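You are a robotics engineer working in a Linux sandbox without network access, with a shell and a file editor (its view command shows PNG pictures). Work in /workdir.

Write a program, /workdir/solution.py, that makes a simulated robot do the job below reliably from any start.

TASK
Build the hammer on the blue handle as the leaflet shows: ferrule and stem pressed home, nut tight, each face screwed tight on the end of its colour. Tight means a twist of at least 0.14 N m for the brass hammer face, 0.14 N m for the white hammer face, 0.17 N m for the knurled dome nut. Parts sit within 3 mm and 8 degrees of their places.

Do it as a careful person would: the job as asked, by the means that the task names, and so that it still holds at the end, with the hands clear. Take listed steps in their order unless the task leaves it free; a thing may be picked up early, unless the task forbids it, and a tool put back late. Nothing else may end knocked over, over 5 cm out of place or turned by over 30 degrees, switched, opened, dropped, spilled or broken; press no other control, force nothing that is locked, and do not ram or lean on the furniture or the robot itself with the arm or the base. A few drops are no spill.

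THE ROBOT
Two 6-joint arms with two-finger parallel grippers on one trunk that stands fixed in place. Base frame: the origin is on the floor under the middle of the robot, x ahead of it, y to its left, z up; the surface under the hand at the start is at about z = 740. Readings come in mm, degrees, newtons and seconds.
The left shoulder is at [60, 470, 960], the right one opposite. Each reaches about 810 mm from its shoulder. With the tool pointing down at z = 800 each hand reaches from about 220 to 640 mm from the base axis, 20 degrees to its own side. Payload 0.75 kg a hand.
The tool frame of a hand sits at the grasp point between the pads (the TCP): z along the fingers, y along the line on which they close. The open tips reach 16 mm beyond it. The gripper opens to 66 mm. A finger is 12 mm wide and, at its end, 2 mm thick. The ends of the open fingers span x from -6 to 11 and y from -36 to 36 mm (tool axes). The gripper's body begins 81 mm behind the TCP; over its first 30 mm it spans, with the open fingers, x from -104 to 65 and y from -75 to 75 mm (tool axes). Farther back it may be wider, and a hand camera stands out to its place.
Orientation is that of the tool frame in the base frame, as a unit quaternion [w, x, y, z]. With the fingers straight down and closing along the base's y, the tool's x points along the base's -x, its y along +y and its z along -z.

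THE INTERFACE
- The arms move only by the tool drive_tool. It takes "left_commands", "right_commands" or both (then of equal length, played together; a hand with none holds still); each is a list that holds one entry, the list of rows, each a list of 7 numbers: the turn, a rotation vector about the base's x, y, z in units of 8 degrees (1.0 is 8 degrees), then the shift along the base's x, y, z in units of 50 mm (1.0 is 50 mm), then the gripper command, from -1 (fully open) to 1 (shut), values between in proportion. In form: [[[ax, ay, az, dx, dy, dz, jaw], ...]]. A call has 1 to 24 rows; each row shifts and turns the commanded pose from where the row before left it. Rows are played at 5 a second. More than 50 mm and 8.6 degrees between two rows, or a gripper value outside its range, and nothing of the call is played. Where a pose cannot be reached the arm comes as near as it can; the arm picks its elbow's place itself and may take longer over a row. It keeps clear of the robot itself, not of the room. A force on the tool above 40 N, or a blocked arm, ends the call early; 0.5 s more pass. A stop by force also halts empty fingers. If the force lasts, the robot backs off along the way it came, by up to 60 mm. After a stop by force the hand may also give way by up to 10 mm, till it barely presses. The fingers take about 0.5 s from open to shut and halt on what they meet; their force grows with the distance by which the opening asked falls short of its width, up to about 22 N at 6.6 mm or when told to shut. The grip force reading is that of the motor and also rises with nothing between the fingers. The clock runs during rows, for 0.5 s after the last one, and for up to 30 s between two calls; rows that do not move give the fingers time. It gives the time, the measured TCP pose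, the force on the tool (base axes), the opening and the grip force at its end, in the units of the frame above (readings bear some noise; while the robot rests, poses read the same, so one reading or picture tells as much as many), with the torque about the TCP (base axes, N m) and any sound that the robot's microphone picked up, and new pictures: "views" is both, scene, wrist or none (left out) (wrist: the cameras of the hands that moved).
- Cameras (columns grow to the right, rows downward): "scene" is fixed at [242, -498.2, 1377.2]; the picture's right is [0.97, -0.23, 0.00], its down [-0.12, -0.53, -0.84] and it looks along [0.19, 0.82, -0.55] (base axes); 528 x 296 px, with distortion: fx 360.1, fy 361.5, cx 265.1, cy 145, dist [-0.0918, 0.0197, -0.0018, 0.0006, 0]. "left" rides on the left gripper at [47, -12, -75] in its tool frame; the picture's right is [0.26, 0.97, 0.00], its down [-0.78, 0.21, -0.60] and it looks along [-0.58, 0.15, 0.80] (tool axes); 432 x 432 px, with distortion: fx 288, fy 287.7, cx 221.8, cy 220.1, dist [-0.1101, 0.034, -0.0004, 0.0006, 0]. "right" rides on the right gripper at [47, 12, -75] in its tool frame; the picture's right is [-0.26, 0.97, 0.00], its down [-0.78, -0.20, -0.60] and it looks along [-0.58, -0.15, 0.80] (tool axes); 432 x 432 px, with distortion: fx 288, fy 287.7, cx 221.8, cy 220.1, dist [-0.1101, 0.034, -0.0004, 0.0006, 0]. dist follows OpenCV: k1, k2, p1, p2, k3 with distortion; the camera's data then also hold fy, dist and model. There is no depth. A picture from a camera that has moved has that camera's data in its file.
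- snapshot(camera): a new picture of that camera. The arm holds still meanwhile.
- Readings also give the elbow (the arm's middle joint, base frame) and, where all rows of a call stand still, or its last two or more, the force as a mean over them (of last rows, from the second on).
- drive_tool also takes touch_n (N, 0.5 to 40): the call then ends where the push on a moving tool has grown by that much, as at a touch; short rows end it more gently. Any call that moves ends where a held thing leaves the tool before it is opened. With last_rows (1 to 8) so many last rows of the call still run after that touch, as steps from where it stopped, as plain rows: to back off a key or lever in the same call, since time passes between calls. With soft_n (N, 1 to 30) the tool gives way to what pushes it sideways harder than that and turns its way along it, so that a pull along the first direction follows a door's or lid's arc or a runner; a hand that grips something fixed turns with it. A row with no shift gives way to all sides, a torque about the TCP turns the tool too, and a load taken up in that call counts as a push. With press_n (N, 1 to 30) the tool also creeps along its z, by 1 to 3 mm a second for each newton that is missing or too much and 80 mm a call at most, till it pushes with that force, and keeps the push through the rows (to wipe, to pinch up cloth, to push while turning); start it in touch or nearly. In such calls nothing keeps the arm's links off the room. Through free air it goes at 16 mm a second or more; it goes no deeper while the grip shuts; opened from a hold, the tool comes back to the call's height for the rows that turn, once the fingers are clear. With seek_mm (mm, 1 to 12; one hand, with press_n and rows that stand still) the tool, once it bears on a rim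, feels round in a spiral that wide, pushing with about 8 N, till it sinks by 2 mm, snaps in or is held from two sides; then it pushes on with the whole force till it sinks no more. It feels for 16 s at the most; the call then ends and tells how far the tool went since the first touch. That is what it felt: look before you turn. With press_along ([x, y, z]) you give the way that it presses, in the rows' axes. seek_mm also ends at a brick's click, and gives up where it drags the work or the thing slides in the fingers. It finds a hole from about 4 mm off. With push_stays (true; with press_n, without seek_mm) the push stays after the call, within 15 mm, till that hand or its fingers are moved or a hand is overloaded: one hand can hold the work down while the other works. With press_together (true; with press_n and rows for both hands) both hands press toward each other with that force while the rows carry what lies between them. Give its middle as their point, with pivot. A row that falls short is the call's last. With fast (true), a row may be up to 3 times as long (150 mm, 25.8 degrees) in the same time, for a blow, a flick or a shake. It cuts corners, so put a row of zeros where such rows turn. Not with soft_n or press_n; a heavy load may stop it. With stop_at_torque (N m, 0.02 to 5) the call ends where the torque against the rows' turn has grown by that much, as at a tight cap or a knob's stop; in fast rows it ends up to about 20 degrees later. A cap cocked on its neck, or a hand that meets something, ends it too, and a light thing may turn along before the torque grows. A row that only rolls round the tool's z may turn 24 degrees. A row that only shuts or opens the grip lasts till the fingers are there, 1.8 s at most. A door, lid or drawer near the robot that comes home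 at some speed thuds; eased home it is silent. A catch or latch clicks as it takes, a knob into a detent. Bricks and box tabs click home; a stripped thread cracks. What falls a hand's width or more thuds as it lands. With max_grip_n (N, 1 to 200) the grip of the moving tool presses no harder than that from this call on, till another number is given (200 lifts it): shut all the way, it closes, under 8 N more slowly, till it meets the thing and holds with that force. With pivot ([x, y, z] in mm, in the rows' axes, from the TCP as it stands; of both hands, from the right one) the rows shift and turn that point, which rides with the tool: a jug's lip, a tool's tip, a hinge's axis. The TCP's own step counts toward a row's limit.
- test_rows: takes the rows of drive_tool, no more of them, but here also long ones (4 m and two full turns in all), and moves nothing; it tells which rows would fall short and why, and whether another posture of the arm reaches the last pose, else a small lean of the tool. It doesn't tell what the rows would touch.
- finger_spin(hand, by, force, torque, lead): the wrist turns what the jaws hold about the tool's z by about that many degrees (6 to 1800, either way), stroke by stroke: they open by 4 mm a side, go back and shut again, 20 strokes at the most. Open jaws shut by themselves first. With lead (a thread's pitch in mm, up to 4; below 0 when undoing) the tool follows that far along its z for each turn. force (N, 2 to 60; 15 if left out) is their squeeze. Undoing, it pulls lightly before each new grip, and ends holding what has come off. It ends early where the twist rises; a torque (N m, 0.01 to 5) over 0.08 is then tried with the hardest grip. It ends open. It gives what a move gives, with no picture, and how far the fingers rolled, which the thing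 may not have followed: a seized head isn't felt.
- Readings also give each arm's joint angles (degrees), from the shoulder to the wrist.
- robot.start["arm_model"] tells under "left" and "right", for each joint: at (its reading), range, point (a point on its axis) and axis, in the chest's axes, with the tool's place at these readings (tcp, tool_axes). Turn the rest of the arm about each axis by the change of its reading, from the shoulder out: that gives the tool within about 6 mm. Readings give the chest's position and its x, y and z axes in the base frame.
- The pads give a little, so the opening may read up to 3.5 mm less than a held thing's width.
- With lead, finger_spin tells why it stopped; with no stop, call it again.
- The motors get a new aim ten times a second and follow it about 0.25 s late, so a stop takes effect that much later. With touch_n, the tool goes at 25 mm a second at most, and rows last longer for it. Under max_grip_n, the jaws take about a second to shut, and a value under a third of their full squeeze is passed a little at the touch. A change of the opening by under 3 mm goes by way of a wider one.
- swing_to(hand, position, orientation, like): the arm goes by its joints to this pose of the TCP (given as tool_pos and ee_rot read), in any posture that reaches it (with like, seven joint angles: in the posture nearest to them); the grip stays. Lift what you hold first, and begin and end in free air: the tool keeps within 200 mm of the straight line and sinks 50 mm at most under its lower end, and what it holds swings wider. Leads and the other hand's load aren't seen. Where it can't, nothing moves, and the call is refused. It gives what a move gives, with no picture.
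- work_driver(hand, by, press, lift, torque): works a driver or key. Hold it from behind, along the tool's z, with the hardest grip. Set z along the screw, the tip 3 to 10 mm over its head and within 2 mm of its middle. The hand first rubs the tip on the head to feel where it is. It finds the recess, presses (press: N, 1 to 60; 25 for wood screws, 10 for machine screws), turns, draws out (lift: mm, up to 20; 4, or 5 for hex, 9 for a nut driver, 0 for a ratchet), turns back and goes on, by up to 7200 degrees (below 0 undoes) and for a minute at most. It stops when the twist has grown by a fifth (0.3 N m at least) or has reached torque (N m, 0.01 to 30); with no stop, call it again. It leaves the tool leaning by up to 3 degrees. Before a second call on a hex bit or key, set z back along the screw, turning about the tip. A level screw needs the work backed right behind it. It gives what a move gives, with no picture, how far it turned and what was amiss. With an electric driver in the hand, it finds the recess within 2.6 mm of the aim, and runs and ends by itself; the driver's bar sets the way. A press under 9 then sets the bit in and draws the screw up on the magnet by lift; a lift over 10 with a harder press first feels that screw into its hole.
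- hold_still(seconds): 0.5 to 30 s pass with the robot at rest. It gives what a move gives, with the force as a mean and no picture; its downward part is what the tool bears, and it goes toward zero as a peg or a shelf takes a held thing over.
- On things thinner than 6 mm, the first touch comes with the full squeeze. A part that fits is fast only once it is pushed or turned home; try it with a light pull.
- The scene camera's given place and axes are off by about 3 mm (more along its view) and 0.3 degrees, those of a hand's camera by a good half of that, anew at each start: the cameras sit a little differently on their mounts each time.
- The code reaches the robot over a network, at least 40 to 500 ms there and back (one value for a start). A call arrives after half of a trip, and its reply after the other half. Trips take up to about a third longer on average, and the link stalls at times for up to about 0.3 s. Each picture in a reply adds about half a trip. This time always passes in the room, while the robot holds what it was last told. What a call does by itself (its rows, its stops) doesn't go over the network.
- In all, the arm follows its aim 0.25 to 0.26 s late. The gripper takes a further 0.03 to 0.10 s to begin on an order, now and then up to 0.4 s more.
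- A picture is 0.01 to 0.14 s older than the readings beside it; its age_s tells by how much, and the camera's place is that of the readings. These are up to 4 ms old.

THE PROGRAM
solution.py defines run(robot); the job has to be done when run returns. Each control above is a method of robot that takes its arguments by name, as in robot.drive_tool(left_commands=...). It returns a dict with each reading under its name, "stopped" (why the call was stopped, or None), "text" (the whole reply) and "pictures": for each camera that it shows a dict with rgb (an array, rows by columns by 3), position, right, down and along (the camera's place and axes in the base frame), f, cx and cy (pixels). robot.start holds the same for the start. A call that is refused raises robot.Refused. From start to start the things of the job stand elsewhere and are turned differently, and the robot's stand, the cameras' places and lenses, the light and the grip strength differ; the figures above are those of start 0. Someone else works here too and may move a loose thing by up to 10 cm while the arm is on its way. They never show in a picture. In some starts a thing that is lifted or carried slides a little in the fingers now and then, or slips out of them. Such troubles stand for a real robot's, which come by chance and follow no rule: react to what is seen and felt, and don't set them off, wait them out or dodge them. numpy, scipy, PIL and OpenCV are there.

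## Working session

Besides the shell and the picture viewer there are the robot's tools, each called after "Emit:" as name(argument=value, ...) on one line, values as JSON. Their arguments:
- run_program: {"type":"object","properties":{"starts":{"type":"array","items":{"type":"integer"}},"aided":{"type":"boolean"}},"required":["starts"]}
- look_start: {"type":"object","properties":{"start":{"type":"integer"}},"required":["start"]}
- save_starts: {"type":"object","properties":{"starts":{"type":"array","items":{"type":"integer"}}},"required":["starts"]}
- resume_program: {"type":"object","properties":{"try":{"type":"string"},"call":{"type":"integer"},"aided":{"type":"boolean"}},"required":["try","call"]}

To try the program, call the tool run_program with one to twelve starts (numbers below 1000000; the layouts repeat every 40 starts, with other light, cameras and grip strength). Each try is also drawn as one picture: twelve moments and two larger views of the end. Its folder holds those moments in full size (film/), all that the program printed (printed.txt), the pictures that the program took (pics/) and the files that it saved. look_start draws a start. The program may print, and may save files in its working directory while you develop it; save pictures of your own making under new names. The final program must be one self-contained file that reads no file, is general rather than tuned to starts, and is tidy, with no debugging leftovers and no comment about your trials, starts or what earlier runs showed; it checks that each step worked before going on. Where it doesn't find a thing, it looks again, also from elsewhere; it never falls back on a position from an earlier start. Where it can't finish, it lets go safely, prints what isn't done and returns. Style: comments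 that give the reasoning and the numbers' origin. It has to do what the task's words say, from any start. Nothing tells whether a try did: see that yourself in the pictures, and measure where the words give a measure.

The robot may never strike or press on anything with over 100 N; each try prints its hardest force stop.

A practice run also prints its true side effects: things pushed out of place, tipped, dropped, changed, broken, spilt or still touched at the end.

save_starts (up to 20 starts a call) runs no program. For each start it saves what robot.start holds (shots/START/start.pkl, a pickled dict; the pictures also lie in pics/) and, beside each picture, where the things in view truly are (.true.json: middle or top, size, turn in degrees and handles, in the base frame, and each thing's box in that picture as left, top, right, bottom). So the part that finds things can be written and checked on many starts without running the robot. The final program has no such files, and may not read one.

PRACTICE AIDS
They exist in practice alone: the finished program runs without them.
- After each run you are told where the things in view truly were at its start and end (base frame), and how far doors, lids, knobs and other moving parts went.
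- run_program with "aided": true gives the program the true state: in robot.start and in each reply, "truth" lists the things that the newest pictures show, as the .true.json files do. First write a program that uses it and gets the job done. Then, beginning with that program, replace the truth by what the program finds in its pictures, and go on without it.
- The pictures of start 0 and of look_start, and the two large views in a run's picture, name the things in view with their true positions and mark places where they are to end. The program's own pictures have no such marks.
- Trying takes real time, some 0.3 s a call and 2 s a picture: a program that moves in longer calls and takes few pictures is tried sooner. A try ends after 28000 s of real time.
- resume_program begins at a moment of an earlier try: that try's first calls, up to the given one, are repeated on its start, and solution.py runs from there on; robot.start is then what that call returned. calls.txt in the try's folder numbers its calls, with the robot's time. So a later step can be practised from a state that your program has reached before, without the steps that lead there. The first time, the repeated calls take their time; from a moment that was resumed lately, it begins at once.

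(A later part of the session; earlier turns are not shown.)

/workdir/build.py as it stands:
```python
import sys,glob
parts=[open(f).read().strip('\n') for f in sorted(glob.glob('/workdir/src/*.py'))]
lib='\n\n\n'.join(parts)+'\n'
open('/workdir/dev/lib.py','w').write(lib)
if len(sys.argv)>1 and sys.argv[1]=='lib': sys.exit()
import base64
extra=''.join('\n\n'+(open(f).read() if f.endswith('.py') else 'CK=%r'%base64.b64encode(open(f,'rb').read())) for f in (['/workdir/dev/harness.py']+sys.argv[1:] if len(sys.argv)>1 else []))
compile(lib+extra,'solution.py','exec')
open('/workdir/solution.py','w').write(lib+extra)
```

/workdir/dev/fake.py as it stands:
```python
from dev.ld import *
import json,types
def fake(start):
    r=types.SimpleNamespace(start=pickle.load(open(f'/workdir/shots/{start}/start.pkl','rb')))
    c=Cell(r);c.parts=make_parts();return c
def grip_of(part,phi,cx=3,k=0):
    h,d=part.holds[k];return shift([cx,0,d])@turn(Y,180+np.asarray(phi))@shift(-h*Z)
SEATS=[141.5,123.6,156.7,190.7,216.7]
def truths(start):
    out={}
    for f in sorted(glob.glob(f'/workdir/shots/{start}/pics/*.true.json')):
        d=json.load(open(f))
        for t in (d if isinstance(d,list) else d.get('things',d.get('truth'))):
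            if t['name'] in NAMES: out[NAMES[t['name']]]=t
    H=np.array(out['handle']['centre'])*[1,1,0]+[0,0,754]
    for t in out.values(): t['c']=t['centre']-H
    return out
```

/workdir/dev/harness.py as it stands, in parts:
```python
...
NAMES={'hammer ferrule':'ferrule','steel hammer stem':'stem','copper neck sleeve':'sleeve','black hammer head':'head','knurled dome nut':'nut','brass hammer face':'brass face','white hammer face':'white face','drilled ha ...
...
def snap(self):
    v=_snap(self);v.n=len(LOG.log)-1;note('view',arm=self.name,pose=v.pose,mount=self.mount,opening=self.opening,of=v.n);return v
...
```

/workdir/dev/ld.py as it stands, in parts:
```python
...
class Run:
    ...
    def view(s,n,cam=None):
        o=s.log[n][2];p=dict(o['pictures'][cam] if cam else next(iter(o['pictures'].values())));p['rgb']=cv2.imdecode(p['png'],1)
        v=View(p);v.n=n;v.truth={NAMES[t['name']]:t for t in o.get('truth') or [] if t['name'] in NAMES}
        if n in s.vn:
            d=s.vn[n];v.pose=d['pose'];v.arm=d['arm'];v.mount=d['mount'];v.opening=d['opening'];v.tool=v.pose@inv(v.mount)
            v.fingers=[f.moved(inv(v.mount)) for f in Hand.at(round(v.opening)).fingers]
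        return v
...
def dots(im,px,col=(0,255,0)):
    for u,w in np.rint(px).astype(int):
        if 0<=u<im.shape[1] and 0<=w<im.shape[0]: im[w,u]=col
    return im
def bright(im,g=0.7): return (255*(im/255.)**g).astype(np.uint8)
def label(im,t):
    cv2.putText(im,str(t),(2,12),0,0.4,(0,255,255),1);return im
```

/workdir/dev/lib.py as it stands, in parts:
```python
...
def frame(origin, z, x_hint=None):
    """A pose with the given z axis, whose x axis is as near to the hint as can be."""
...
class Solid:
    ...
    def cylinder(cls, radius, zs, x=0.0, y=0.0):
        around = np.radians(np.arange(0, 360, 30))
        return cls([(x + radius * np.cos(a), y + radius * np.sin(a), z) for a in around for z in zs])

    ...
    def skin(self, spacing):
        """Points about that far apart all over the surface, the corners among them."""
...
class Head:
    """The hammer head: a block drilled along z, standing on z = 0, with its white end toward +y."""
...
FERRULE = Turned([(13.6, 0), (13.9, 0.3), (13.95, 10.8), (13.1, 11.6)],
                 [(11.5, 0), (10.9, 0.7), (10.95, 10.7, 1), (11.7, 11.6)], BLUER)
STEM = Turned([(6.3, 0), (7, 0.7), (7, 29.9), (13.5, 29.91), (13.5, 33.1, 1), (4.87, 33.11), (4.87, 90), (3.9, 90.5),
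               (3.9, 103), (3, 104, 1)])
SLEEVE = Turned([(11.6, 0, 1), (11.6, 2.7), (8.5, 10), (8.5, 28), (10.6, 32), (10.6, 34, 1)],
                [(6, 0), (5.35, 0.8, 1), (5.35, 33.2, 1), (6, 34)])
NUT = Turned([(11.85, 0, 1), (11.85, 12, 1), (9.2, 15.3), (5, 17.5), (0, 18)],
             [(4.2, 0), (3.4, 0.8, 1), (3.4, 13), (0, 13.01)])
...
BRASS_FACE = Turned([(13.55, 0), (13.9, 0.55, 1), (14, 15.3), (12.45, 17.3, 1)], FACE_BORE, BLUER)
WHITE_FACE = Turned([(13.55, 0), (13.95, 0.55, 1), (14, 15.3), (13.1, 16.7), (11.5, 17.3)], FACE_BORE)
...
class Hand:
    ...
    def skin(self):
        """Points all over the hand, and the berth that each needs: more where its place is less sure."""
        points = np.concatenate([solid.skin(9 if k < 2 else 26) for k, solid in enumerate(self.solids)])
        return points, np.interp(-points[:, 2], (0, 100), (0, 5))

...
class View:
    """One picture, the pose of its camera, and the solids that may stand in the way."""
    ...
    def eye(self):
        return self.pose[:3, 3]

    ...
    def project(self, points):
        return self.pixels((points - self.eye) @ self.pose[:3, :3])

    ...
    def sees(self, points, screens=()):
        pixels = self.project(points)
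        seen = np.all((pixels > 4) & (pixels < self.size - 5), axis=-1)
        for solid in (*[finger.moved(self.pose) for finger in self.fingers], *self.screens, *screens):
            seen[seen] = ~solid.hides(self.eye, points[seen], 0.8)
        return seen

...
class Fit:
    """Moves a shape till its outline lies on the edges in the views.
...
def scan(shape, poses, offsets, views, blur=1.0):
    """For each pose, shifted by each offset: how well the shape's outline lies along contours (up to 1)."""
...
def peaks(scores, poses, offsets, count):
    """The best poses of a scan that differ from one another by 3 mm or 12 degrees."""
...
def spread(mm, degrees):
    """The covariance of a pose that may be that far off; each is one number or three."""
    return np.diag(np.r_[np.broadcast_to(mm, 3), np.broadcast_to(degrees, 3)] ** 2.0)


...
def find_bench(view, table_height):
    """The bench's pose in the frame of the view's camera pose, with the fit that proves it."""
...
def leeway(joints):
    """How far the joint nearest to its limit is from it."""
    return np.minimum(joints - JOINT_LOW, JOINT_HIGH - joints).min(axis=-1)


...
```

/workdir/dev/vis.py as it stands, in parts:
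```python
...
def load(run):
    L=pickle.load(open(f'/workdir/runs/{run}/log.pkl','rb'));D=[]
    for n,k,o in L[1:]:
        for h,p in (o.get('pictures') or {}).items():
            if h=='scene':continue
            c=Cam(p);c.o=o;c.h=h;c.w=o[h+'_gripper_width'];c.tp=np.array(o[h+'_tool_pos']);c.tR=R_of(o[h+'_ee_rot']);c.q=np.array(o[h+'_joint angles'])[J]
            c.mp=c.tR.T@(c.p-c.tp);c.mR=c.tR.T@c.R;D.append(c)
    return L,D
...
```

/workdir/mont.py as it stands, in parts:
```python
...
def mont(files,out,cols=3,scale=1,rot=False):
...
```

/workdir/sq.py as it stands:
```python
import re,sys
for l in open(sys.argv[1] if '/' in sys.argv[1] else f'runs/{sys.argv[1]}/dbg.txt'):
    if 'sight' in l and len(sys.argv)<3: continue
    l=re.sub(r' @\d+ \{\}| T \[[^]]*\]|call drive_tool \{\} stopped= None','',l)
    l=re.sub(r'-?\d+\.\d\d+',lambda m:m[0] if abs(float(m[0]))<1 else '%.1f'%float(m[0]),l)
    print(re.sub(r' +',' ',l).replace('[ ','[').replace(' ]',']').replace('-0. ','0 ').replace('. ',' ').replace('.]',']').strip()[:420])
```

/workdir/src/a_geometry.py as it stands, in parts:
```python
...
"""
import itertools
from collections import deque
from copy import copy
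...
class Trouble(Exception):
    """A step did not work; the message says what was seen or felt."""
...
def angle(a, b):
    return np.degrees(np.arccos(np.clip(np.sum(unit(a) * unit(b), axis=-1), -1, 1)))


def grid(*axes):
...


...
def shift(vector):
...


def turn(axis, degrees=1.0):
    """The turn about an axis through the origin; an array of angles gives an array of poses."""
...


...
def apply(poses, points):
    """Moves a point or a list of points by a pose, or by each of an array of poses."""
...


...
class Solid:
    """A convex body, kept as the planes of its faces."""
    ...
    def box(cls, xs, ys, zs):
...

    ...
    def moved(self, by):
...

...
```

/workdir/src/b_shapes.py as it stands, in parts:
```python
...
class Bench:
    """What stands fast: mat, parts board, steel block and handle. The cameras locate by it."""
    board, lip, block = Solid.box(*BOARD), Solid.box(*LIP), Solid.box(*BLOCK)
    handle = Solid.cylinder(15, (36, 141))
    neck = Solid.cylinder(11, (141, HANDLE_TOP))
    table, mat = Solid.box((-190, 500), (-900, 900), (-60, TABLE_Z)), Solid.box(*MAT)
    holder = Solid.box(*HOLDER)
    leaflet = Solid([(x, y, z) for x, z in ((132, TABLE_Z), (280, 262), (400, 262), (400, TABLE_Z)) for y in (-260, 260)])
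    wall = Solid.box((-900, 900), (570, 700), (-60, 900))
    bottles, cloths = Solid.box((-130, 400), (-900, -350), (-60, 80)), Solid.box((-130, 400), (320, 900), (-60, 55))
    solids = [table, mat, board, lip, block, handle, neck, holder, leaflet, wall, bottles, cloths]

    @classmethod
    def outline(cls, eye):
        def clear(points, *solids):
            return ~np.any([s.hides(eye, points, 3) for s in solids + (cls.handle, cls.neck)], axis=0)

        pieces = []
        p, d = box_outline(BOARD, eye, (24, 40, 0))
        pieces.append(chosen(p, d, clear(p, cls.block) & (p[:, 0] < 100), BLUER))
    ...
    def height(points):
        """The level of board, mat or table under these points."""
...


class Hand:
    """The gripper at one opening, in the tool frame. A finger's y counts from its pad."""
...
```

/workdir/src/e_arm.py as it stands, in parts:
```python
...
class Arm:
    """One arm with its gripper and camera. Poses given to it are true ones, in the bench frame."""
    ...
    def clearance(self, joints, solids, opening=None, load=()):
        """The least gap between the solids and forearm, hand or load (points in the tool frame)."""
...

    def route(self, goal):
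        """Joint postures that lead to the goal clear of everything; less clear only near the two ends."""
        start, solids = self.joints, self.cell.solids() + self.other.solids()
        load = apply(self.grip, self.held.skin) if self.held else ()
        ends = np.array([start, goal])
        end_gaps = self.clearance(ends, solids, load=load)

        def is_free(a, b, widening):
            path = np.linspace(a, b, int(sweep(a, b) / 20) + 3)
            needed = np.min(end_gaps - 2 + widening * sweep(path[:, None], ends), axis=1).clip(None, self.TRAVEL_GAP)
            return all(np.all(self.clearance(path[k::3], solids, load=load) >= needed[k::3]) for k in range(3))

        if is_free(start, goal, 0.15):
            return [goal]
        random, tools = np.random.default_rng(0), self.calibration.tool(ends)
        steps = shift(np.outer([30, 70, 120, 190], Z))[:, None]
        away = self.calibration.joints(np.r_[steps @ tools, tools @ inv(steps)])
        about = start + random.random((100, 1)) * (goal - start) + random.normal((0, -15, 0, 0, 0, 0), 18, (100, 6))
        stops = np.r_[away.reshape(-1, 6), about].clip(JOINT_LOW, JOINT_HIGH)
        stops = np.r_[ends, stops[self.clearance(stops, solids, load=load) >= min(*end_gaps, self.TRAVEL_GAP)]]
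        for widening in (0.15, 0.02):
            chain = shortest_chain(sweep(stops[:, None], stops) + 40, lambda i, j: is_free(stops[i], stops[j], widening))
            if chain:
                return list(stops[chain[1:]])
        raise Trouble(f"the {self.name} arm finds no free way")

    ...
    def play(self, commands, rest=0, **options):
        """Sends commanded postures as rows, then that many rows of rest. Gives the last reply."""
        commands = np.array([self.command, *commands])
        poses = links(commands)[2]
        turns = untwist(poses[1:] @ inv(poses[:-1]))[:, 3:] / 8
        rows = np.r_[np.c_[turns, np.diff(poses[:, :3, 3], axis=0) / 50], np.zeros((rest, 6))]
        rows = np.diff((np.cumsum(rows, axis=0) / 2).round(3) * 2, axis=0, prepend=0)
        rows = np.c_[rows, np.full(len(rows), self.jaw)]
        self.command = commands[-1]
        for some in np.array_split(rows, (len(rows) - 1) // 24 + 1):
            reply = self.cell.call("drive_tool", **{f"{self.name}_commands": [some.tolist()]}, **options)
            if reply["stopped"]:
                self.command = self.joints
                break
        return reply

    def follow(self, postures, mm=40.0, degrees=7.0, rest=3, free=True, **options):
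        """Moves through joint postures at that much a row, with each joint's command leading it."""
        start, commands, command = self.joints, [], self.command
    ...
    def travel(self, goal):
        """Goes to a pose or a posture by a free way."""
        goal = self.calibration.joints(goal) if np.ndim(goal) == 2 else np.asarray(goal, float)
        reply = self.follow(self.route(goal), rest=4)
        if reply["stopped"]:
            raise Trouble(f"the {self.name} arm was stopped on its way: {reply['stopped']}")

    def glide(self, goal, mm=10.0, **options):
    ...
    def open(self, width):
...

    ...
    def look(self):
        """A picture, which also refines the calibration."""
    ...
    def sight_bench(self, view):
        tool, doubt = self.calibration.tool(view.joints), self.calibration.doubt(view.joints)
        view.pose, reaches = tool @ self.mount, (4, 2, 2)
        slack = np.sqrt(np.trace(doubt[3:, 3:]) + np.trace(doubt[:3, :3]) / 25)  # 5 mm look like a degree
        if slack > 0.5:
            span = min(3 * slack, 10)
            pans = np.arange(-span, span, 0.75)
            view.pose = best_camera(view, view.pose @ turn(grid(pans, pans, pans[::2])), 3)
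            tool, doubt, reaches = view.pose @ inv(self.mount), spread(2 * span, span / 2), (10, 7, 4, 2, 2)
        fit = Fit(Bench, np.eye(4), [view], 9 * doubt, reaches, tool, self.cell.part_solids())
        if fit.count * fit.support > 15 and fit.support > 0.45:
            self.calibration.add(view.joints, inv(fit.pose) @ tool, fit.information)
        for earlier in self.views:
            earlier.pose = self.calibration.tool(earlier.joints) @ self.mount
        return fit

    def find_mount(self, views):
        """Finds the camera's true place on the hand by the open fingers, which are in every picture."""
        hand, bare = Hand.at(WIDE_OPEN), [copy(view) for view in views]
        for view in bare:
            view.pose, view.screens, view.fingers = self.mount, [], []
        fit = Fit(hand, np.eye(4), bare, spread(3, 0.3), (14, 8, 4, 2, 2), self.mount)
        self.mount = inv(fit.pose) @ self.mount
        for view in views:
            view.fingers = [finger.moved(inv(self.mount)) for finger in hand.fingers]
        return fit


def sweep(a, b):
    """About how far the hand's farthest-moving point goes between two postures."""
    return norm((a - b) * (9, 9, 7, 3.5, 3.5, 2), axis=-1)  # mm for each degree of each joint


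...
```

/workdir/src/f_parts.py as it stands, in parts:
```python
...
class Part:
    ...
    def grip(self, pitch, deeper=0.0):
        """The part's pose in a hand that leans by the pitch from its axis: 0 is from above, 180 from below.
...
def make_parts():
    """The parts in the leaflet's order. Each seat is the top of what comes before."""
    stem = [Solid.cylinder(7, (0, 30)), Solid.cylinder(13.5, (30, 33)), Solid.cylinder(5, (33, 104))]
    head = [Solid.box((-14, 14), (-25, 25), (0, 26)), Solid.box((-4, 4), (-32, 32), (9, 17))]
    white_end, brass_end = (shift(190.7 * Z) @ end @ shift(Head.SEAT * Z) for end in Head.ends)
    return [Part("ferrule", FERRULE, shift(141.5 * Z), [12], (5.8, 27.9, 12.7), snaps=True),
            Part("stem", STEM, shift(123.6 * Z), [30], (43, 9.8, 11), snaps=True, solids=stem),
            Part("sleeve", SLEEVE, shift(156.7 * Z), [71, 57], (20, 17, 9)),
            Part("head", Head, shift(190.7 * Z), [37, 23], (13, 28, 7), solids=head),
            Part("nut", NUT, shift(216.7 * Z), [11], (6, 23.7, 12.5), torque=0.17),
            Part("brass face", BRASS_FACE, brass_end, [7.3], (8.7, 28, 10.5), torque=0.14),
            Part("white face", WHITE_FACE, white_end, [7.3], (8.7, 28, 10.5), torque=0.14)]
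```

```bash
cd /workdir && cat > t.py <<'E'
from dev.ld import *
for rn in ('013_start21','019_start13','019_start6','019_start21','020_start21','020_start61'):
    r=Run(rn)
    for n in r.notes:
        if n['kind']=='fit' and n['name']=='ferrule':
            v=r.view(n['views'][0])
            if v.opening<28: print(rn,v.n,(inv(v.tool)@n['pose'])[:3,3],v.opening)
    print([(i,o[2]['heard']) for i,o in enumerate(r.log) if o[2].get('heard')])
E
python3 t.py; for r in 019_start13 019_start21; do python3 sq.py $r | sed -n '/hover/,/open/p' | head -42 | cut -c1-120; done
```

```text
013_start21 40 [ 5.91 -0.33 19.08] 26.4
013_start21 42 [ 5.46  0.13 19.15] 26.4
013_start21 45 [ 5.31  0.33 19.18] 26.4
013_start21 62 [ 5.59  0.56 17.31] 26.4
[(53, 'snap'), (129, 'snap, thud')]
019_start13 38 [ 3.42 -0.12 16.44] 26.3
019_start13 40 [ 3.3   0.12 16.84] 26.3
[(47, 'snap'), (49, 'pop'), (68, 'snap')]
019_start6 36 [ 3.97  0.2  18.74] 26.0
019_start6 38 [ 3.65 -0.14 18.66] 26.0
[(42, 'snap'), (63, 'snap')]
019_start21 38 [ 3.89  0.19 17.  ] 26.4
019_start21 40 [ 3.68  0.14 16.95] 26.4
[(45, 'snap'), (46, 'pop'), (47, 'snap'), (48, 'pop'), (68, 'snap'), (72, 'snap'), (74, 'pop'), (94, 'snap')]
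020_start21 39 [ 4.02 -0.31 17.32] 26.4
020_start21 41 [ 3.65 -0.27 20.56] 26.4
[(45, 'snap'), (80, 'snap')]
020_start61 37 [ 3.67 -0.07 17.41] 26.2
020_start61 39 [ 3.67  0.13 16.95] 26.2
[(57, 'snap'), (58, 'pop'), (79, 'snap')]
[43] hover left w 26.3 F [-2.5 3 0.8] part [-0.15 0.55 156.2] ax [-0.13 -0.59 57.3]
[44] peck ferrule 0 [-0.49 0.53 -5.5] 0.4
[45] seat left w 26.3 F [-2.5 2.9 4.1] part [-0.89 0.06 141.9] ax [0.68 -1.3 57.3]
[46] push 6 left w 26.3 F [-0.4 1.2 7.2] part [-1.4 0.14 142.0] ax [0.8 -1.3 57.3]
[47] heard: snap
[47] push 10 left w 26.3 F [5.3 -4.6 13.6] part [-1.6 -0.26 141.9] ax [0.79 -0.93 57.3]
[48] push 15 left w 26.3 F [-2.3 3.1 16.2] part [-1.4 0.11 142] ax [0.9 -0.82 57.3]
[49] heard: pop
[49] eased left w 26.3 F [-2.2 2.7 -1.3] part [-2.0 0.23 141.8] ax [1.1 -0.93 57.3]
[50] open left w 42.5 F [-3 1.7 -1.5] tool [-5.3 0.37 158.4]
[65] hover left w 8.3 F [9.2 -10 1.2] part [-0.21 0.15 156.1] ax [0.04 -0.03 57.3]
[66] peck stem 0 [-1.5 1.8 -6.1] -0.4
[68] heard: snap
[68] seat left w 8.3 F [-8.7 7.4 5.1] part [0.83 0.02 124.2] ax [-0.08 -0.04 57.3]
[69] push 6 left w 8.3 F [2.1 -2.5 11.4] part [0.44 0.32 124.1] ax [0.04 -0.04 57.3]
[70] push 10 left w 8.3 F [-2.3 2.6 13] part [-0.14 1.1 124.0] ax [0.26 -0.04 57.3]
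[71] push 15 left w 8.6 F [-1.3 1.5 17.7] part [-0.59 1.4 123.9] ax [0.47 0.19 57.3]
[72] push 20 left w 8.6 F [-4.1 3.6 20.1] part [-0.75 1.5 123.9] ax [0.69 0.31 57.3]
[73] push 25 left w 8.6 F [-3.9 3.1 26] part [-0.73 1.7 123.9] ax [0.8 0.31 57.3]
[74] eased left w 8.6 F [-1.2 0.8 -0.2] part [-0.72 0.99 123.6] ax [0.8 0.42 57.3]
[75] open left w 24.5 F [-2.1 1.4 -0.5] tool [-3.9 1.5 174.8]
[89] hover left w 16.6 F [14.7 -13.4 3.9] part [0.1 -0.03 229.7] ax [0.36 -0.1 57.3]
[90] peck sleeve 0 [0.63 -0.73 -2.7] 3.1
[92] peck sleeve 0 [0.86 0.52 -3.0] -0.7
[94] seat left w 16.6 F [-1.2 1.4 4.9] part [0.02 0.3 158.8] ax [-0.25 0 57.3]
[95] eased left w 16.6 F [3.7 -3.9 -1] part [-0.09 0.2 158.7] ax [-0.25 0 57.3]
[96] open left w 32.4 F [2.9 -1.9 -1] tool [-3.4 -0.63 186.2]
pick(L,head,psis=[90,270]);insert(L,hover(L,shift(190.7*Z),41,[0]),[37,23]);release(L)
~~~~^^^^^^^^^^^^^^^^^^^^^^
File "solution.py", line 1087, in pick
T=choose(a,p.pose@turn(Z,psis)@inv(g),w,[p]);rel=inv(p.pose)@T
File "solution.py", line 1075, in choose
if not len(ok): raise Trouble('no reach')
^^^^^^^^^^^^^^^^^^^^^^^^^
<run_path>.Trouble: no reach

[42] hover left w 26.4 F [1.1 0.3 2.2] part [0.24 -0.71 160.6] ax [-0.27 0.37 57.3]
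[43] peck ferrule 0 [-1.5 0.9 -4.3] 3.4
[44] seat left w 26.4 F [-4.4 6.7 4] part [-2.2 1.8 142.5] ax [1.1 -1.3 57.3]
[45] heard: snap
[45] push 6 left w 26.4 F [6.5 -5.8 8.6] part [-0.24 1.1 141.8] ax [0.44 -1.1 57.3]
[46] heard: pop
[46] push 10 left w 26.4 F [2.4 -1.3 13.5] part [-0.05 0.69 141.6] ax [0.37 -0.91 57.3]
[47] heard: snap
[47] push 15 left w 26.4 F [2.3 -1.7 17.8] part [-0.23 0.56 141.5] ax [0.29 -0.82 57.3]
[48] heard: pop
[48] eased left w 26.4 F [4.8 -6 1.3] part [-0.23 0.56 142.0] ax [0.29 -0.82 57.3]
[49] open left w 42.4 F [5.1 -6.2 0.2] tool [-0.69 -3.8 158.6]
[65] hover left w 25.6 F [-2.2 3.1 1.3] part [0.7 0.38 157.2] ax [0 -0.27 57.3]
[66] peck stem 0 [-0.5 1.3 -7.1] -0.1
[68] heard: snap
[68] seat left w 25.6 F [-1 2.3 5.2] part [-0.16 -0.46 123.5] ax [-0.07 0 57.3]
[69] push 6 left w 25.6 F [3.8 -3.6 11.7] part [0.2 -1.2 123.2] ax [-0.16 0.08 57.3]
[70] push 10 left w 25.6 F [1.3 -2 14.9] part [0 -1.5 123.1] ax [-0.17 0.24 57.3]
[71] push 15 left w 25.6 F [5 -4.3 18.3] part [-0.21 -1.5 121.8] ax [-0.18 0.4 57.3]
[72] heard: snap
[72] push 20 left w 25.6 F [5 -5 23.9] part [0.03 -1.9 121.2] ax [-0.04 0.58 57.3]
[73] push 25 left w 25.6 F [1.8 -0.3 27.4] part [0.39 -2.0 121.0] ax [-0.13 0.65 57.3]
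[74] heard: pop
[74] eased left w 25.6 F [-5.9 6.3 -3] part [-0.46 -1.0 121.6] ax [-0.03 0.42 57.3]
[75] open left w 41.6 F [-0.9 1.3 -1] tool [0.4 -3.2 170.7]
[91] hover left w 16.7 F [10.2 -10.2 2.2] part [-0.25 -0.62 227.9] ax [0.33 -0.31 57.3]
[92] peck sleeve 0 [-0.16 -0.34 -7.1] 2.8
[93] peck sleeve 0 [-0.59 0.35 -6.5] 1.4
[94] heard: snap
[95] seat left w 16.7 F [0.9 -2.5 11.5] part [0.81 -0.77 158.8] ax [-0.18 0.16 57.3]
[96] eased left w 16.7 F [-3.7 4.4 -1.1] part [0.31 -0.24 159.1] ax [-0.11 -0.09 57.3]
[97] open left w 32.8 F [-6.1 5.8 -2] tool [-0.54 -3.3 189.1]
pick(L,head,psis=[90,270]);insert(L,hover(L,shift(190.7*Z),41,[0]),[37,23]);release(L)
~~~~^^^^^^^^^^^^^^^^^^^^^^
File "solution.py", line 1087, in pick
T=choose(a,p.pose@turn(Z,psis)@inv(g),w,[p]);rel=inv(p.pose)@T
File "solution.py", line 1075, in choose
if not len(ok): raise Trouble('no reach')
^^^^^^^^^^^^^^^^^^^^^^^^^
<run_path>.Trouble: no reach
```

```bash
cd /workdir
python3 - <<'E'
s=open('src/e_arm.py').read()
s=s.replace('''            if reply["stopped"]:
                self.command = self.joints
                break
        return reply
''','''            if reply["stopped"]:
                self.command = self.joints
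                if not options:
                    raise Trouble(reply["stopped"])
                break
        return reply
''')
s=s.replace('''        reply = self.follow(self.route(goal), rest=4)
        if reply["stopped"]:
            raise Trouble(f"the {self.name} arm was stopped on its way: {reply['stopped']}")
''','''        self.follow(self.route(goal), rest=4)
''')
s=s.replace('''    def route(self, goal):''','''    def awkwardness(self, tools, solids, opening):
        """A cost for each column of tool poses, passed one after the other; infinite where they cannot be."""
        joints = self.calibration.joints(tools)
        slack, gap = leeway(joints).min(axis=0), np.full(joints.shape[1], -99.0)
        slack[np.ptp(joints, axis=0).max(axis=1) > 90] = -1  # the wrist would flip on the way
        if np.any(slack > 0):
            gap[slack > 0] = self.clearance(joints[:, slack > 0], solids, opening).min(axis=0)
        cost = risk(gap) + np.exp(-slack.clip(0) / 6) + sweep(joints[0], self.joints) / 4000
        return np.where(gap > -0.5, cost, np.inf)

    def route(self, goal):''')
s=s.replace('''def sweep(a, b):''','''def risk(gap):
    """The cost of passing that close. A unit of cost stands for about one failure in a hundred."""
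    return 20 * np.exp(-np.maximum(gap, -1) / 2)


def sweep(a, b):''')
s=s.replace('''    def find_mount(self, views):''','''    def sight_load(self):
        """Sees how the part lies in the fingers: it may have slid along the pads or swung between them."""
        part, view = self.held, self.look()
        if self.opening < min(part.width / 2, 5):
            raise Trouble(f"the {part.name} is no longer in the {self.name} hand")
        pivot = self.tool @ shift(apply(self.grip, part.hold))
        poses = pivot @ turn(Y, np.arange(-24, 25, 4)) @ inv(pivot) @ self.tool @ self.grip
        slides = grid(np.arange(-8, 8, 0.7), [0], np.arange(-6, part.approach / 3.5, 0.7)) @ pivot[:3, :3].T
        starts = [self.tool @ self.grip, *peaks(scan(part.shape, poses, slides, [view]), poses, slides, 6)]
        fit = max((Fit(part.shape, start, [view], spread((2, 0.5, 2), (3, 6, 2)), (4, 3, 2, 2), pivot) for start in starts),
                  key=lambda fit: fit.support - 0.005 * norm(apply(fit.pose, part.hold) - pivot[:3, 3]))
        if fit.support > 0.55:
            self.grip = inv(self.tool) @ fit.pose
        return fit

    def find_mount(self, views):''')
open('src/e_arm.py','w').write(s)
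s=open('src/f_parts.py').read()
s=s.replace("(5.8, 27.9, 12.7)","(6.5, 27.9, 13)")
open('src/f_parts.py','w').write(s)
s=open('src/b_shapes.py').read()
s=s.replace("""    solids = [table, mat, board, lip, block, handle, neck, holder, leaflet, wall, bottles, cloths]
""","""    floors = [table, mat, board]
    fixtures = [lip, block, holder, leaflet, wall, bottles, cloths]
""")
open('src/b_shapes.py','w').write(s)
E
cat > src/g_cell.py <<'E'
# ---------------------------------------------------------------------------------------- cell

class Cell:
    """The robot, and all that is known of what stands round it."""
    # Upper arm upright, forearm level and turned a little inward, hand down: high and out of the way.
    PARK = {"left": (-15, 0, 85, 0, 80, 0), "right": (15, 0, 85, 0, 80, 0)}

    def __init__(self, robot):
        self.robot, self.reply, self.sounds = robot, robot.start, []
        self.parts, self.clutter = make_parts(), []
        self.handle = np.eye(4)  # it has some play in its block
        self.bench = find_bench(View(robot.start["pictures"]["scene"]), 740).pose
        chest = np.array(robot.start["chest position"])
        self.arms = [Arm(self, name, shift(chest + robot.start["arm_model"][name]["point"][1]))
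                     for name in ("left", "right")]

    def call(self, control, **arguments):
        try:
            reply = getattr(self.robot, control)(**arguments)
        except self.robot.Refused as refusal:
            raise Trouble(f"{control} was refused: {refusal}") from refusal
        self.reply = {**self.reply, **reply}
        self.sounds += re.findall("[a-z]+", str(reply.get("heard") or ""))
        return reply

    def loose_solids(self, but=()):
        but = [*but, *[arm.held for arm in self.arms]]
        return self.clutter + [solid.moved(part.pose) for part in self.parts for solid in part.solids
                               if part.pose is not None and not part.mounted and part not in but]

    def hammer_solids(self, before=None):
        """The hammer as it stands, or as it will stand when that part's turn comes."""
        parts = self.parts[:self.parts.index(before)] if before else [part for part in self.parts if part.mounted]
        solids = [Bench.handle, Bench.neck] + [solid.moved(part.seat) for part in parts for solid in part.solids]
        return [solid.moved(self.handle) for solid in solids]

    def surroundings(self, but=(), sink=0.0):
        """All but the hammer and the arms. Fingertips may come nearer to the floors by the sink."""
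        deck = Solid.box((-300, 190), (-650, 650), (700, 838)).moved(inv(self.bench))  # carries the arms
        return [deck, *[floor.moved(shift(-sink * Z)) for floor in Bench.floors], *Bench.fixtures, *self.loose_solids(but)]

    def solids(self):
        return self.surroundings() + self.hammer_solids()

    def park(self, arm):
        if sweep(arm.joints, self.PARK[arm.name]) > 30:
            arm.travel(self.PARK[arm.name])
E
sed -i 's/^import itertools$/import itertools\nimport re/; s/^from collections import deque$/from collections import deque, namedtuple/' src/a_geometry.py
sed -i 's/self.cell.part_solids())/self.cell.loose_solids() + self.cell.hammer_solids())/' src/e_arm.py
cat > src/i_handling.py <<'E'
# ------------------------------------------------------------------------------------ handling
# A part gripped from above, at a pitch of up to 50 degrees, can be mounted or stood down upright.
# One gripped from the side or from below is handed to the other hand, which takes it from above.

UPRIGHT, OVERTURNED = np.arange(-50, 51, 10), np.r_[-165:-89:15, 90:181:15]
PUT_DOWN_COST, HAND_OVER_COST = 3.0, 4.0
HOVER = 22  # the gap from which a part is brought to the hammer
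LIFT = 45  # clears the lip, the block and the parts that lie low

Grasp = namedtuple("Grasp", "cost arm grip opening")


def pitch_of(grip):
    return angle(grip[..., :3, 2], -Z)


def best_seat(arm, part, grip):
    """The cost of mounting the part with this grip, and the part's pose on the hammer that suits best."""
    pitch = pitch_of(grip)
    seats = arm.cell.handle @ part.seat @ turn(Z, np.arange(0, 360, 15) if part.round else np.zeros(1))
    home = seats @ inv(grip)
    way = np.array([seats @ shift((part.ledges[0] + HOVER) * Z) @ inv(grip), home, home @ shift(-part.approach * Z)])
    costs = arm.awkwardness(way, arm.cell.surroundings([part]), part.width + 12) + (pitch / 28) ** 2
    return (costs.min() if pitch < part.most_pitch else np.inf), seats[costs.argmin()]


def best_grasp(arm, part, pose, later_costs, solids, step=7.5):
    """The best way for the arm to take the part from that pose; later_costs tells what each pitch leads to."""
    rolls = np.arange(0, 360, step) if part.round else (90, 270)  # the head is held by its flats
    pitches, depths, rolls = grid([p for p in later_costs if later_costs[p] < np.inf] or [0], (0, 3), rolls).T
    grips = part.grip(pitches, depths) @ turn(Z, rolls)
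    tools = pose @ inv(grips)
    tips = apply(tools, grid((-1.2, 8.6), (-part.width / 2, part.width / 2), [Hand.TIP]))
    lean = angle(tools[:, :3, 2], -Z)
    # A part that lies on its side is taken deeper, or it would squirt out; one that stands needs its foot free.
    usable = (lean < 62) & ((tips[..., 2] - Bench.height(tips)).min(axis=1) > 0) & ((depths == 0) | (abs(pitches) > 60))
    grips, tools = grips[usable], tools[usable]
    costs = (np.array([later_costs[p] for p in pitches]) + (lean / 60) ** 2 - depths / 10)[usable]
    way = np.array([tools @ shift(-back * Z) for back in (part.approach, 18, 0)] + [shift(LIFT * Z) @ tools])
    best = Grasp(np.inf, arm, None, None)
    for margin in (9, 6, 4, 2.5):
        hopeful = costs + risk(margin) < best.cost
        if hopeful.any():
            opening = part.widest + 2 * margin
            total = costs[hopeful] + risk(margin) + arm.awkwardness(way[:, hopeful], solids, opening)
            best = min(best, Grasp(total.min(), arm, grips[hopeful][total.argmin()], opening), key=lambda g: g.cost)
    return best


def plan_grasp(cell, part, hammer):
    """The grasp by either arm that leads to the hammer at the least cost."""
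    direct = {arm: {p: best_seat(arm, part, part.grip(p) @ turn(Z, 0 if part.round else 90))[0] for p in UPRIGHT}
              for arm in cell.arms}
    if not part.round:
        for arm, p in itertools.product(cell.arms, UPRIGHT):
            direct[arm][p] = min(direct[arm][p], best_seat(arm, part, part.grip(p) @ turn(Z, 270))[0])
    regrasp = PUT_DOWN_COST + min(min(costs.values()) for costs in direct.values())
    grasps = []
    for arm in cell.arms:
        later = {p: min(cost, regrasp + (p / 50) ** 2) for p, cost in direct[arm].items()}
        later.update({p: HAND_OVER_COST + min(direct[arm.other][0], regrasp) for p in OVERTURNED})
        grasps.append(best_grasp(arm, part, part.pose, later, cell.surroundings([part], 8) + hammer))
    return min(grasps, key=lambda grasp: grasp.cost)
E
```

```text
(no output)
```

```bash
cd /workdir && cat > src/f_parts.py <<'E'
# --------------------------------------------------------------------------------------- parts
# A grip is a part's pose in the tool frame. Its pitch is the hand's lean from the part's axis:
# 0 from above, 180 from below. With an upright grip a part can be mounted or stood down; with
# an overturned one it is handed to the other hand.

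UPRIGHT, OVERTURNED = np.arange(-50, 51, 10), np.r_[-165:-89:15, 90:181:15]


def pitch_of(grip):
    return angle(grip[..., :3, 2], -Z)


class Part:
    """A part of the hammer.

    seat: its pose on the handle. ledges: how far before the seat it can catch on an edge.
    hold: the height and the width of the part where the pads meet it, and how far beyond the TCP that is.
    pose: where it was last seen or left; None while that is unknown.
    """

    def __init__(self, name, shape, seat, ledges, hold, snaps=False, torque=0.0, solids=None):
        self.name, self.shape, self.seat, self.ledges, self.snaps, self.torque = name, shape, seat, ledges, snaps, torque
        self.hold, self.width, self.depth = hold[0] * Z, hold[1], hold[2]
        self.solids = solids or [Solid.cylinder(shape.radius, (0, shape.length))]
        self.skin = np.concatenate([solid.skin(8) for solid in self.solids])
        self.widest = 2 * self.skin[self.skin[:, 2] > hold[0], 0].max()  # what the open fingers pass over
        self.approach = 33 + shape.length - hold[0]  # from so far off the fingertips are well clear of it
        self.pose, self.mounted = None, False
        if shape is Head:  # it is held by its flats
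            self.rolls = np.eye(4)[None]
            self.grips = np.concatenate([self.grip(UPRIGHT) @ turn(Z, side) for side in (90, -90)])
        else:  # on its side it is best taken 3 mm deeper, lest it squirt out
            self.rolls = turn(Z, np.arange(0, 360, 7.5))
            self.grips = np.r_[self.grip(UPRIGHT), self.grip(OVERTURNED), shift(-3 * Z) @ self.grip(OVERTURNED)]

    def grip(self, pitch):
        """A part that is to be screwed lies near the axis of the wrist's roll, any other in the pads' middle."""
        aside = np.where((pitch == 0) & (self.torque > 0), 0.8, Hand.PAD_X)
        return shift(aside[..., None] * X + self.depth * Z) @ turn(Y, 180 + pitch) @ shift(-self.hold)


def make_parts():
    """The parts in the leaflet's order. Each seat is the top of what comes before."""
    stem = [Solid.cylinder(7, (0, 30)), Solid.cylinder(13.5, (30, 33)), Solid.cylinder(5, (33, 104))]
    head = [Solid.box((-14, 14), (-25, 25), (0, 26)), Solid.box((-4, 4), (-32, 32), (9, 17))]
    white_end, brass_end = (shift(190.7 * Z) @ end @ shift(Head.SEAT * Z) for end in Head.ends)
    return [Part("ferrule", FERRULE, shift(141.5 * Z), [12], (6.5, 27.9, 13), snaps=True),
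            Part("stem", STEM, shift(123.6 * Z), [30], (43, 9.8, 11), snaps=True, solids=stem),
            Part("sleeve", SLEEVE, shift(156.7 * Z), [71, 57], (20, 17, 9)),
            Part("head", Head, shift(190.7 * Z), [37, 23], (13, 28, 7), solids=head),
            Part("nut", NUT, shift(216.7 * Z), [11], (6, 23.7, 12.5), torque=0.17),
            Part("brass face", BRASS_FACE, brass_end, [7.3], (8.7, 28, 10.5), torque=0.14),
            Part("white face", WHITE_FACE, white_end, [7.3], (8.7, 28, 10.5), torque=0.14)]
E
cat > src/i_handling.py <<'E'
# ------------------------------------------------------------------------------------ handling

PUT_DOWN_COST, HAND_OVER_COST = 3.0, 4.0
HOVER = 22  # the gap from which a part is brought to the hammer
LIFT = 45  # clears the lip, the block and the parts that lie low
SINK = 9  # so much nearer than to other things the fingertips may come to the floor

Grasp = namedtuple("Grasp", "cost arm grip opening")


def best_seat(arm, part, grip):
    """The cost of mounting the part with this grip, and the part's pose on the hammer that suits best."""
    seats, pitch = arm.cell.handle @ part.seat @ part.rolls[::2], pitch_of(grip)
    if pitch > (56 if not part.torque else 35 if part.shape is NUT else 9):
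        return np.inf, None
    home = seats @ inv(grip)
    way = np.array([seats @ shift((part.ledges[0] + HOVER) * Z) @ inv(grip), home, home @ shift(-part.approach * Z)])
    costs = arm.awkwardness(way, arm.cell.surroundings([part]), part.width + 12) + (pitch / 28) ** 2
    return costs.min(), seats[costs.argmin()]


def later_costs(cell, part):
    """For each arm and each of the part's grips: the cost of mounting it at once, and by the best detour."""
    direct = {arm: np.array([best_seat(arm, part, grip)[0] for grip in part.grips]) for arm in cell.arms}
    pitches, regrasp = pitch_of(part.grips), PUT_DOWN_COST + np.min([*direct.values()])
    return direct, {arm: np.where(pitches < 60, regrasp + (pitches / 50) ** 2,
                                  HAND_OVER_COST + min(direct[arm.other][pitches.argmin()], regrasp)) for arm in cell.arms}


def best_grasp(part, pose, later, solids, every=1):
    """The best way to take the part from that pose, given what each arm's grips cost later on."""
    best = Grasp(np.inf, None, None, None)
    grips = part.grips[:, None] @ part.rolls[::every]
    tools = pose @ inv(grips)
    lean = angle(tools[..., :3, 2], -Z)
    tips = apply(tools, grid((-1.2, 8.6), (-part.width / 2, part.width / 2), [Hand.TIP]))
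    usable = (lean < 62) & np.all(tips[..., 2] > Bench.height(tips) + 0.3, axis=-1)
    way = np.array([tools @ shift(-back * Z) for back in (part.approach, 18, 0)] + [shift(LIFT * Z) @ tools])
    for margin, (arm, after) in itertools.product((9, 6, 4, 2.5), later.items()):
        costs = after[:, None] + (lean / 60) ** 2 + (apply(grips, part.hold)[..., 2] - part.depth) / 10 + risk(margin)
        hopeful, opening = usable & (costs < best.cost), part.widest + 2 * margin
        if hopeful.any():
            costs = costs[hopeful] + arm.awkwardness(way[:, hopeful], solids, opening)
            if costs.min() < best.cost:
                best = Grasp(costs.min(), arm, grips[hopeful][costs.argmin()], opening)
    return best


def plan_grasp(cell, part, hammer, at_once=True):
    direct, detour = later_costs(cell, part)
    later = {arm: np.minimum(direct[arm], detour[arm]) if at_once else detour[arm] for arm in cell.arms}
    return best_grasp(part, part.pose, later, cell.surroundings([part], SINK) + hammer)
E
python3 build.py lib; cat >> dev/fake.py <<'E'
def setposes(c,s):
    t=truths(s)
    for p in c.parts:
        d=t[p.name];C=d['c'];tilt=d['tilt'] if p.name!='head' else 0
        out=np.array([-1.,0,0]) if C[0]<-135 and abs(C[1])<230 else np.array([0,np.sign(C[1]),0])
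        if C[0]>115: out=-X
        ax=np.cross(Z,out)
        if p.name=='sleeve' and tilt>60: ax=out
        p.pose=shift(C)@turn(ax,tilt)@turn(X,180*(p.name=='white face'))@shift(-Z*p.shape.length/2);p.t=tilt
E
cat > t.py <<'E'
from dev.fake import *
import time
for s in map(int,sys.argv[1:]):
    c=fake(s);setposes(c,s);t0=time.time();out=[]
    for a in c.arms: c.reply=dict(c.reply)
    keep=[p.pose for p in c.parts];now=[]
    for p in c.parts: now.append(plan_grasp(c,p,c.hammer_solids()))
    for p,n in zip(c.parts,now):
        g=plan_grasp(c,p,c.hammer_solids(p));p.pose=None
        f=lambda g:f"{g.arm.name[0].upper()}{pitch_of(g.grip):.0f}:{g.cost:.1f}" if g.arm else 'NONE'
        out.append(f"{p.name[:2]}{'(t%d)'%p.t if p.t>3 else ''} {f(g)}"+(f"[now {f(n)}]" if g.cost>n.cost+2 else ''))
    print(s,' | '.join(out),'%.0fs'%(time.time()-t0),flush=True)
E
python3 t.py $(seq 0 19) > /tmp/a.txt & python3 t.py $(seq 20 39) > /tmp/b.txt; wait; cat /tmp/a.txt /tmp/b.txt
```

```text
0 fe L0:0.5 | st L10:0.6 | sl L10:1.1 | he R40:6.0 | nu L10:0.7 | br L0:3.8 | wh R165:4.7 2s
1 fe(t39) L30:1.8 | st L20:1.0 | sl L20:1.2 | he R20:4.9 | nu R0:4.1 | br R0:0.5 | wh R180:4.4 2s
2 fe L0:8.3 | st L10:0.6 | sl L10:0.8 | he R30:2.1 | nu R20:1.7 | br R0:0.5 | wh R165:4.8 2s
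3 fe L10:0.7 | st L10:0.6 | sl(t96) L50:5.9 | he R40:3.1 | nu R30:2.3 | br R0:0.6 | wh L150:27.2[now L150:24.6] 2s
4 fe L0:0.5 | st L0:0.5 | sl L20:1.3 | he R30:1.9 | nu L10:10.4[now L0:4.0] | br R0:0.5 | wh R165:5.1 2s
5 fe L10:0.9 | st L30:2.3 | sl L10:0.7 | he R40:3.2 | nu R30:2.4 | br R0:0.6 | wh R180:4.5 1s
6 fe L0:0.4 | st L0:0.5 | sl L0:0.5 | he R30:4.3[now L10:1.4] | nu R0:3.5 | br L0:3.6 | wh R165:4.7 1s
7 fe L0:0.4 | st L10:0.6 | sl(t96) L105:8.0 | he R30:1.9 | nu R20:1.8 | br L20:35.2[now L10:16.4] | wh R180:4.5 1s
8 fe(t5) L0:0.7 | st L0:0.6 | sl L10:1.0 | he R10:4.0 | nu L10:0.7 | br L10:4.2 | wh(t37) R135:4.2 2s
9 fe L10:0.6 | st L20:1.2 | sl L10:1.2 | he R40:3.6 | nu L10:0.9 | br(t180) R180:7.5 | wh L180:7.4 2s
10 fe L0:0.5 | st L10:0.6 | sl L10:0.9 | he R30:4.3[now L10:1.2] | nu L10:0.8 | br L10:3.7 | wh(t99) R90:4.3 1s
11 fe L0:12.9 | st L10:0.6 | sl L10:0.6 | he R30:1.9 | nu L10:0.7 | br L10:5.3 | wh R180:4.4 2s
12 fe L10:0.6 | st L10:0.7 | sl L10:0.7 | he R40:3.1 | nu(t10) R30:2.0 | br L0:3.5 | wh R165:5.0 1s
13 fe L10:0.7 | st L0:0.5 | sl L10:0.6 | he R10:3.8 | nu L0:0.7 | br L0:3.5 | wh R180:4.3 1s
14 fe(t8) L10:0.9 | st L20:1.0 | sl L20:1.2 | he R50:4.8 | nu L20:1.3 | br L0:3.6 | wh R180:4.4 1s
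15 fe L10:0.8 | st L20:1.1 | sl L30:2.1 | he R20:5.2 | nu L20:1.2 | br(t90) R90:7.3 | wh R180:4.5 1s
16 fe L10:0.8 | st L20:1.0 | sl L20:1.1 | he R50:4.8 | nu(t176) R180:7.7 | br L0:3.5 | wh(t180) R0:3.7 1s
17 fe L10:1.4 | st L20:1.0 | sl L20:1.1 | he R20:4.9 | nu L20:1.3 | br R0:0.5 | wh R180:4.5 1s
18 fe(t8) L10:0.6 | st(t54) NONE | sl R40:4.1 | he R40:3.5 | nu L10:1.0 | br R0:1.4 | wh R180:4.5 1s
19 fe L0:0.5 | st L0:0.5 | sl(t96) L90:8.1 | he R20:3.9 | nu R0:3.6 | br L10:3.6 | wh R180:4.5 1s
20 fe L10:0.8 | st L20:1.0 | sl(t95) L40:4.7 | he R50:4.7 | nu R0:4.1 | br R0:0.7 | wh R150:5.1 1s
21 fe L0:0.6 | st L0:0.4 | sl L0:0.5 | he R10:3.6[now L10:1.2] | nu L20:26.4[now L0:8.3] | br L0:3.6 | wh L180:7.4 3s
22 fe L0:0.7 | st L10:0.6 | sl L10:0.6 | he R10:3.9 | nu L10:0.8 | br(t180) L165:4.7 | wh R180:4.4 2s
23 fe L10:0.8 | st L20:1.1 | sl L20:1.1 | he R20:5.0 | nu R10:4.3 | br R0:0.6 | wh R150:4.9 1s
24 fe L10:16.1 | st L10:0.6 | sl(t96) L90:11.1 | he R30:1.9 | nu L20:1.2 | br L10:3.9 | wh R180:4.4 2s
25 fe(t180) L180:7.8 | st L20:1.0 | sl R40:3.5 | he R20:5.0 | nu(t180) L180:7.7 | br R0:0.5 | wh R180:4.4 1s
26 fe L10:0.9 | st L20:1.2 | sl L20:1.2 | he R20:5.0 | nu L20:1.3 | br NONE | wh L180:7.4 1s
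27 fe L20:1.1 | st L20:1.0 | sl L20:1.3 | he R20:5.1 | nu R0:4.2 | br(t173) R165:7.4 | wh(t90) R90:4.2 1s
28 fe(t180) L180:7.7 | st L10:0.6 | sl L10:0.8 | he R30:4.9 | nu(t35) L20:1.5 | br R0:1.2 | wh R180:4.4 1s
29 fe(t8) L0:0.6 | st L10:0.6 | sl NONE | he R10:4.0 | nu L20:1.4 | br(t39) R40:4.1 | wh R150:5.1 1s
30 fe L10:1.9 | st L10:0.6 | sl L10:0.9 | he R40:3.1 | nu(t8) R30:2.1 | br R0:0.5 | wh R180:4.4 2s
31 fe L20:1.2 | st L30:2.1 | sl(t95) L40:4.1 | he R50:4.8 | nu L20:1.3 | br L0:3.5 | wh R180:4.6 1s
32 fe L0:0.5 | st L30:2.1 | sl L0:0.5 | he R20:3.9 | nu NONE[now L10:2.2] | br R0:0.6 | wh R180:4.4 1s
33 fe L10:0.9 | st L20:1.0 | sl L20:1.7 | he R20:5.1 | nu L20:4.9 | br R0:0.5 | wh(t39) R135:4.2 1s
34 fe NONE | st L10:0.6 | sl L10:1.0 | he R40:3.2 | nu R30:3.4 | br L0:3.5 | wh(t90) R90:4.2 1s
35 fe L10:0.8 | st L20:1.0 | sl L20:1.2 | he R20:5.1 | nu L20:1.2 | br L20:4.2 | wh R180:4.4 1s
36 fe L0:0.4 | st L10:0.5 | sl L10:0.7 | he R20:4.0 | nu(t34) L20:1.2 | br(t5) R0:0.7 | wh R180:4.2 1s
37 fe L0:0.5 | st L10:0.5 | sl L30:2.5 | he R20:4.0 | nu L10:0.7 | br L0:3.5 | wh R165:4.6 1s
38 fe L0:0.5 | st L10:0.5 | sl L10:0.6 | he R30:2.1 | nu R30:2.1 | br R0:0.5 | wh R180:4.4 1s
39 fe L10:0.7 | st L10:0.6 | sl L10:0.8 | he R30:5.0 | nu L10:1.0 | br(t34) R30:4.1 | wh R180:4.3 1s
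```

```bash
cd /workdir && cp t.py dev/plantest.py && cat > t.py <<'E'
from dev.fake import *
rows={}
for s in range(40):
    H=np.array(truths(s)['handle']['centre'])*[1,1,0]+[0,0,754]
    for f in sorted(glob.glob(f'/workdir/shots/{s}/pics/*.true.json')):
        d=json.load(open(f))
        for t in (d if isinstance(d,list) else d.get('things',d.get('truth'))):
            if t['name'] not in NAMES: rows.setdefault(t['name'],[]).append([*(t['centre']-H),*t['size'],t.get('yaw',0)])
for n,r in rows.items(): r=np.array(r);print(n,len(r),r.min(0),r.max(0))
r=Run('020_start21');ims=[]
for n in r.vn:
    v=r.view(n)
    P=np.concatenate([np.linspace((132,y,-14),(280,y,262),40) for y in (-200,-100,0,100,200)])
    if v.sees(P).sum()>40:
        im=bright(v.rgb[...,::-1].copy());dots(im,v.project(P),(0,0,255));ims.append(label(im,n))
print(len(ims));mont(ims[:12],'v/a.png',4,1,0)
E
python3 t.py
```

```text
Traceback (most recent call last):
  File "/workdir/t.py", line 8, in <module>
    if t['name'] not in NAMES: rows.setdefault(t['name'],[]).append([*(t['centre']-H),*t['size'],t.get('yaw',0)])
                                                                                       ~^^^^^^^^
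KeyError: 'size'
```

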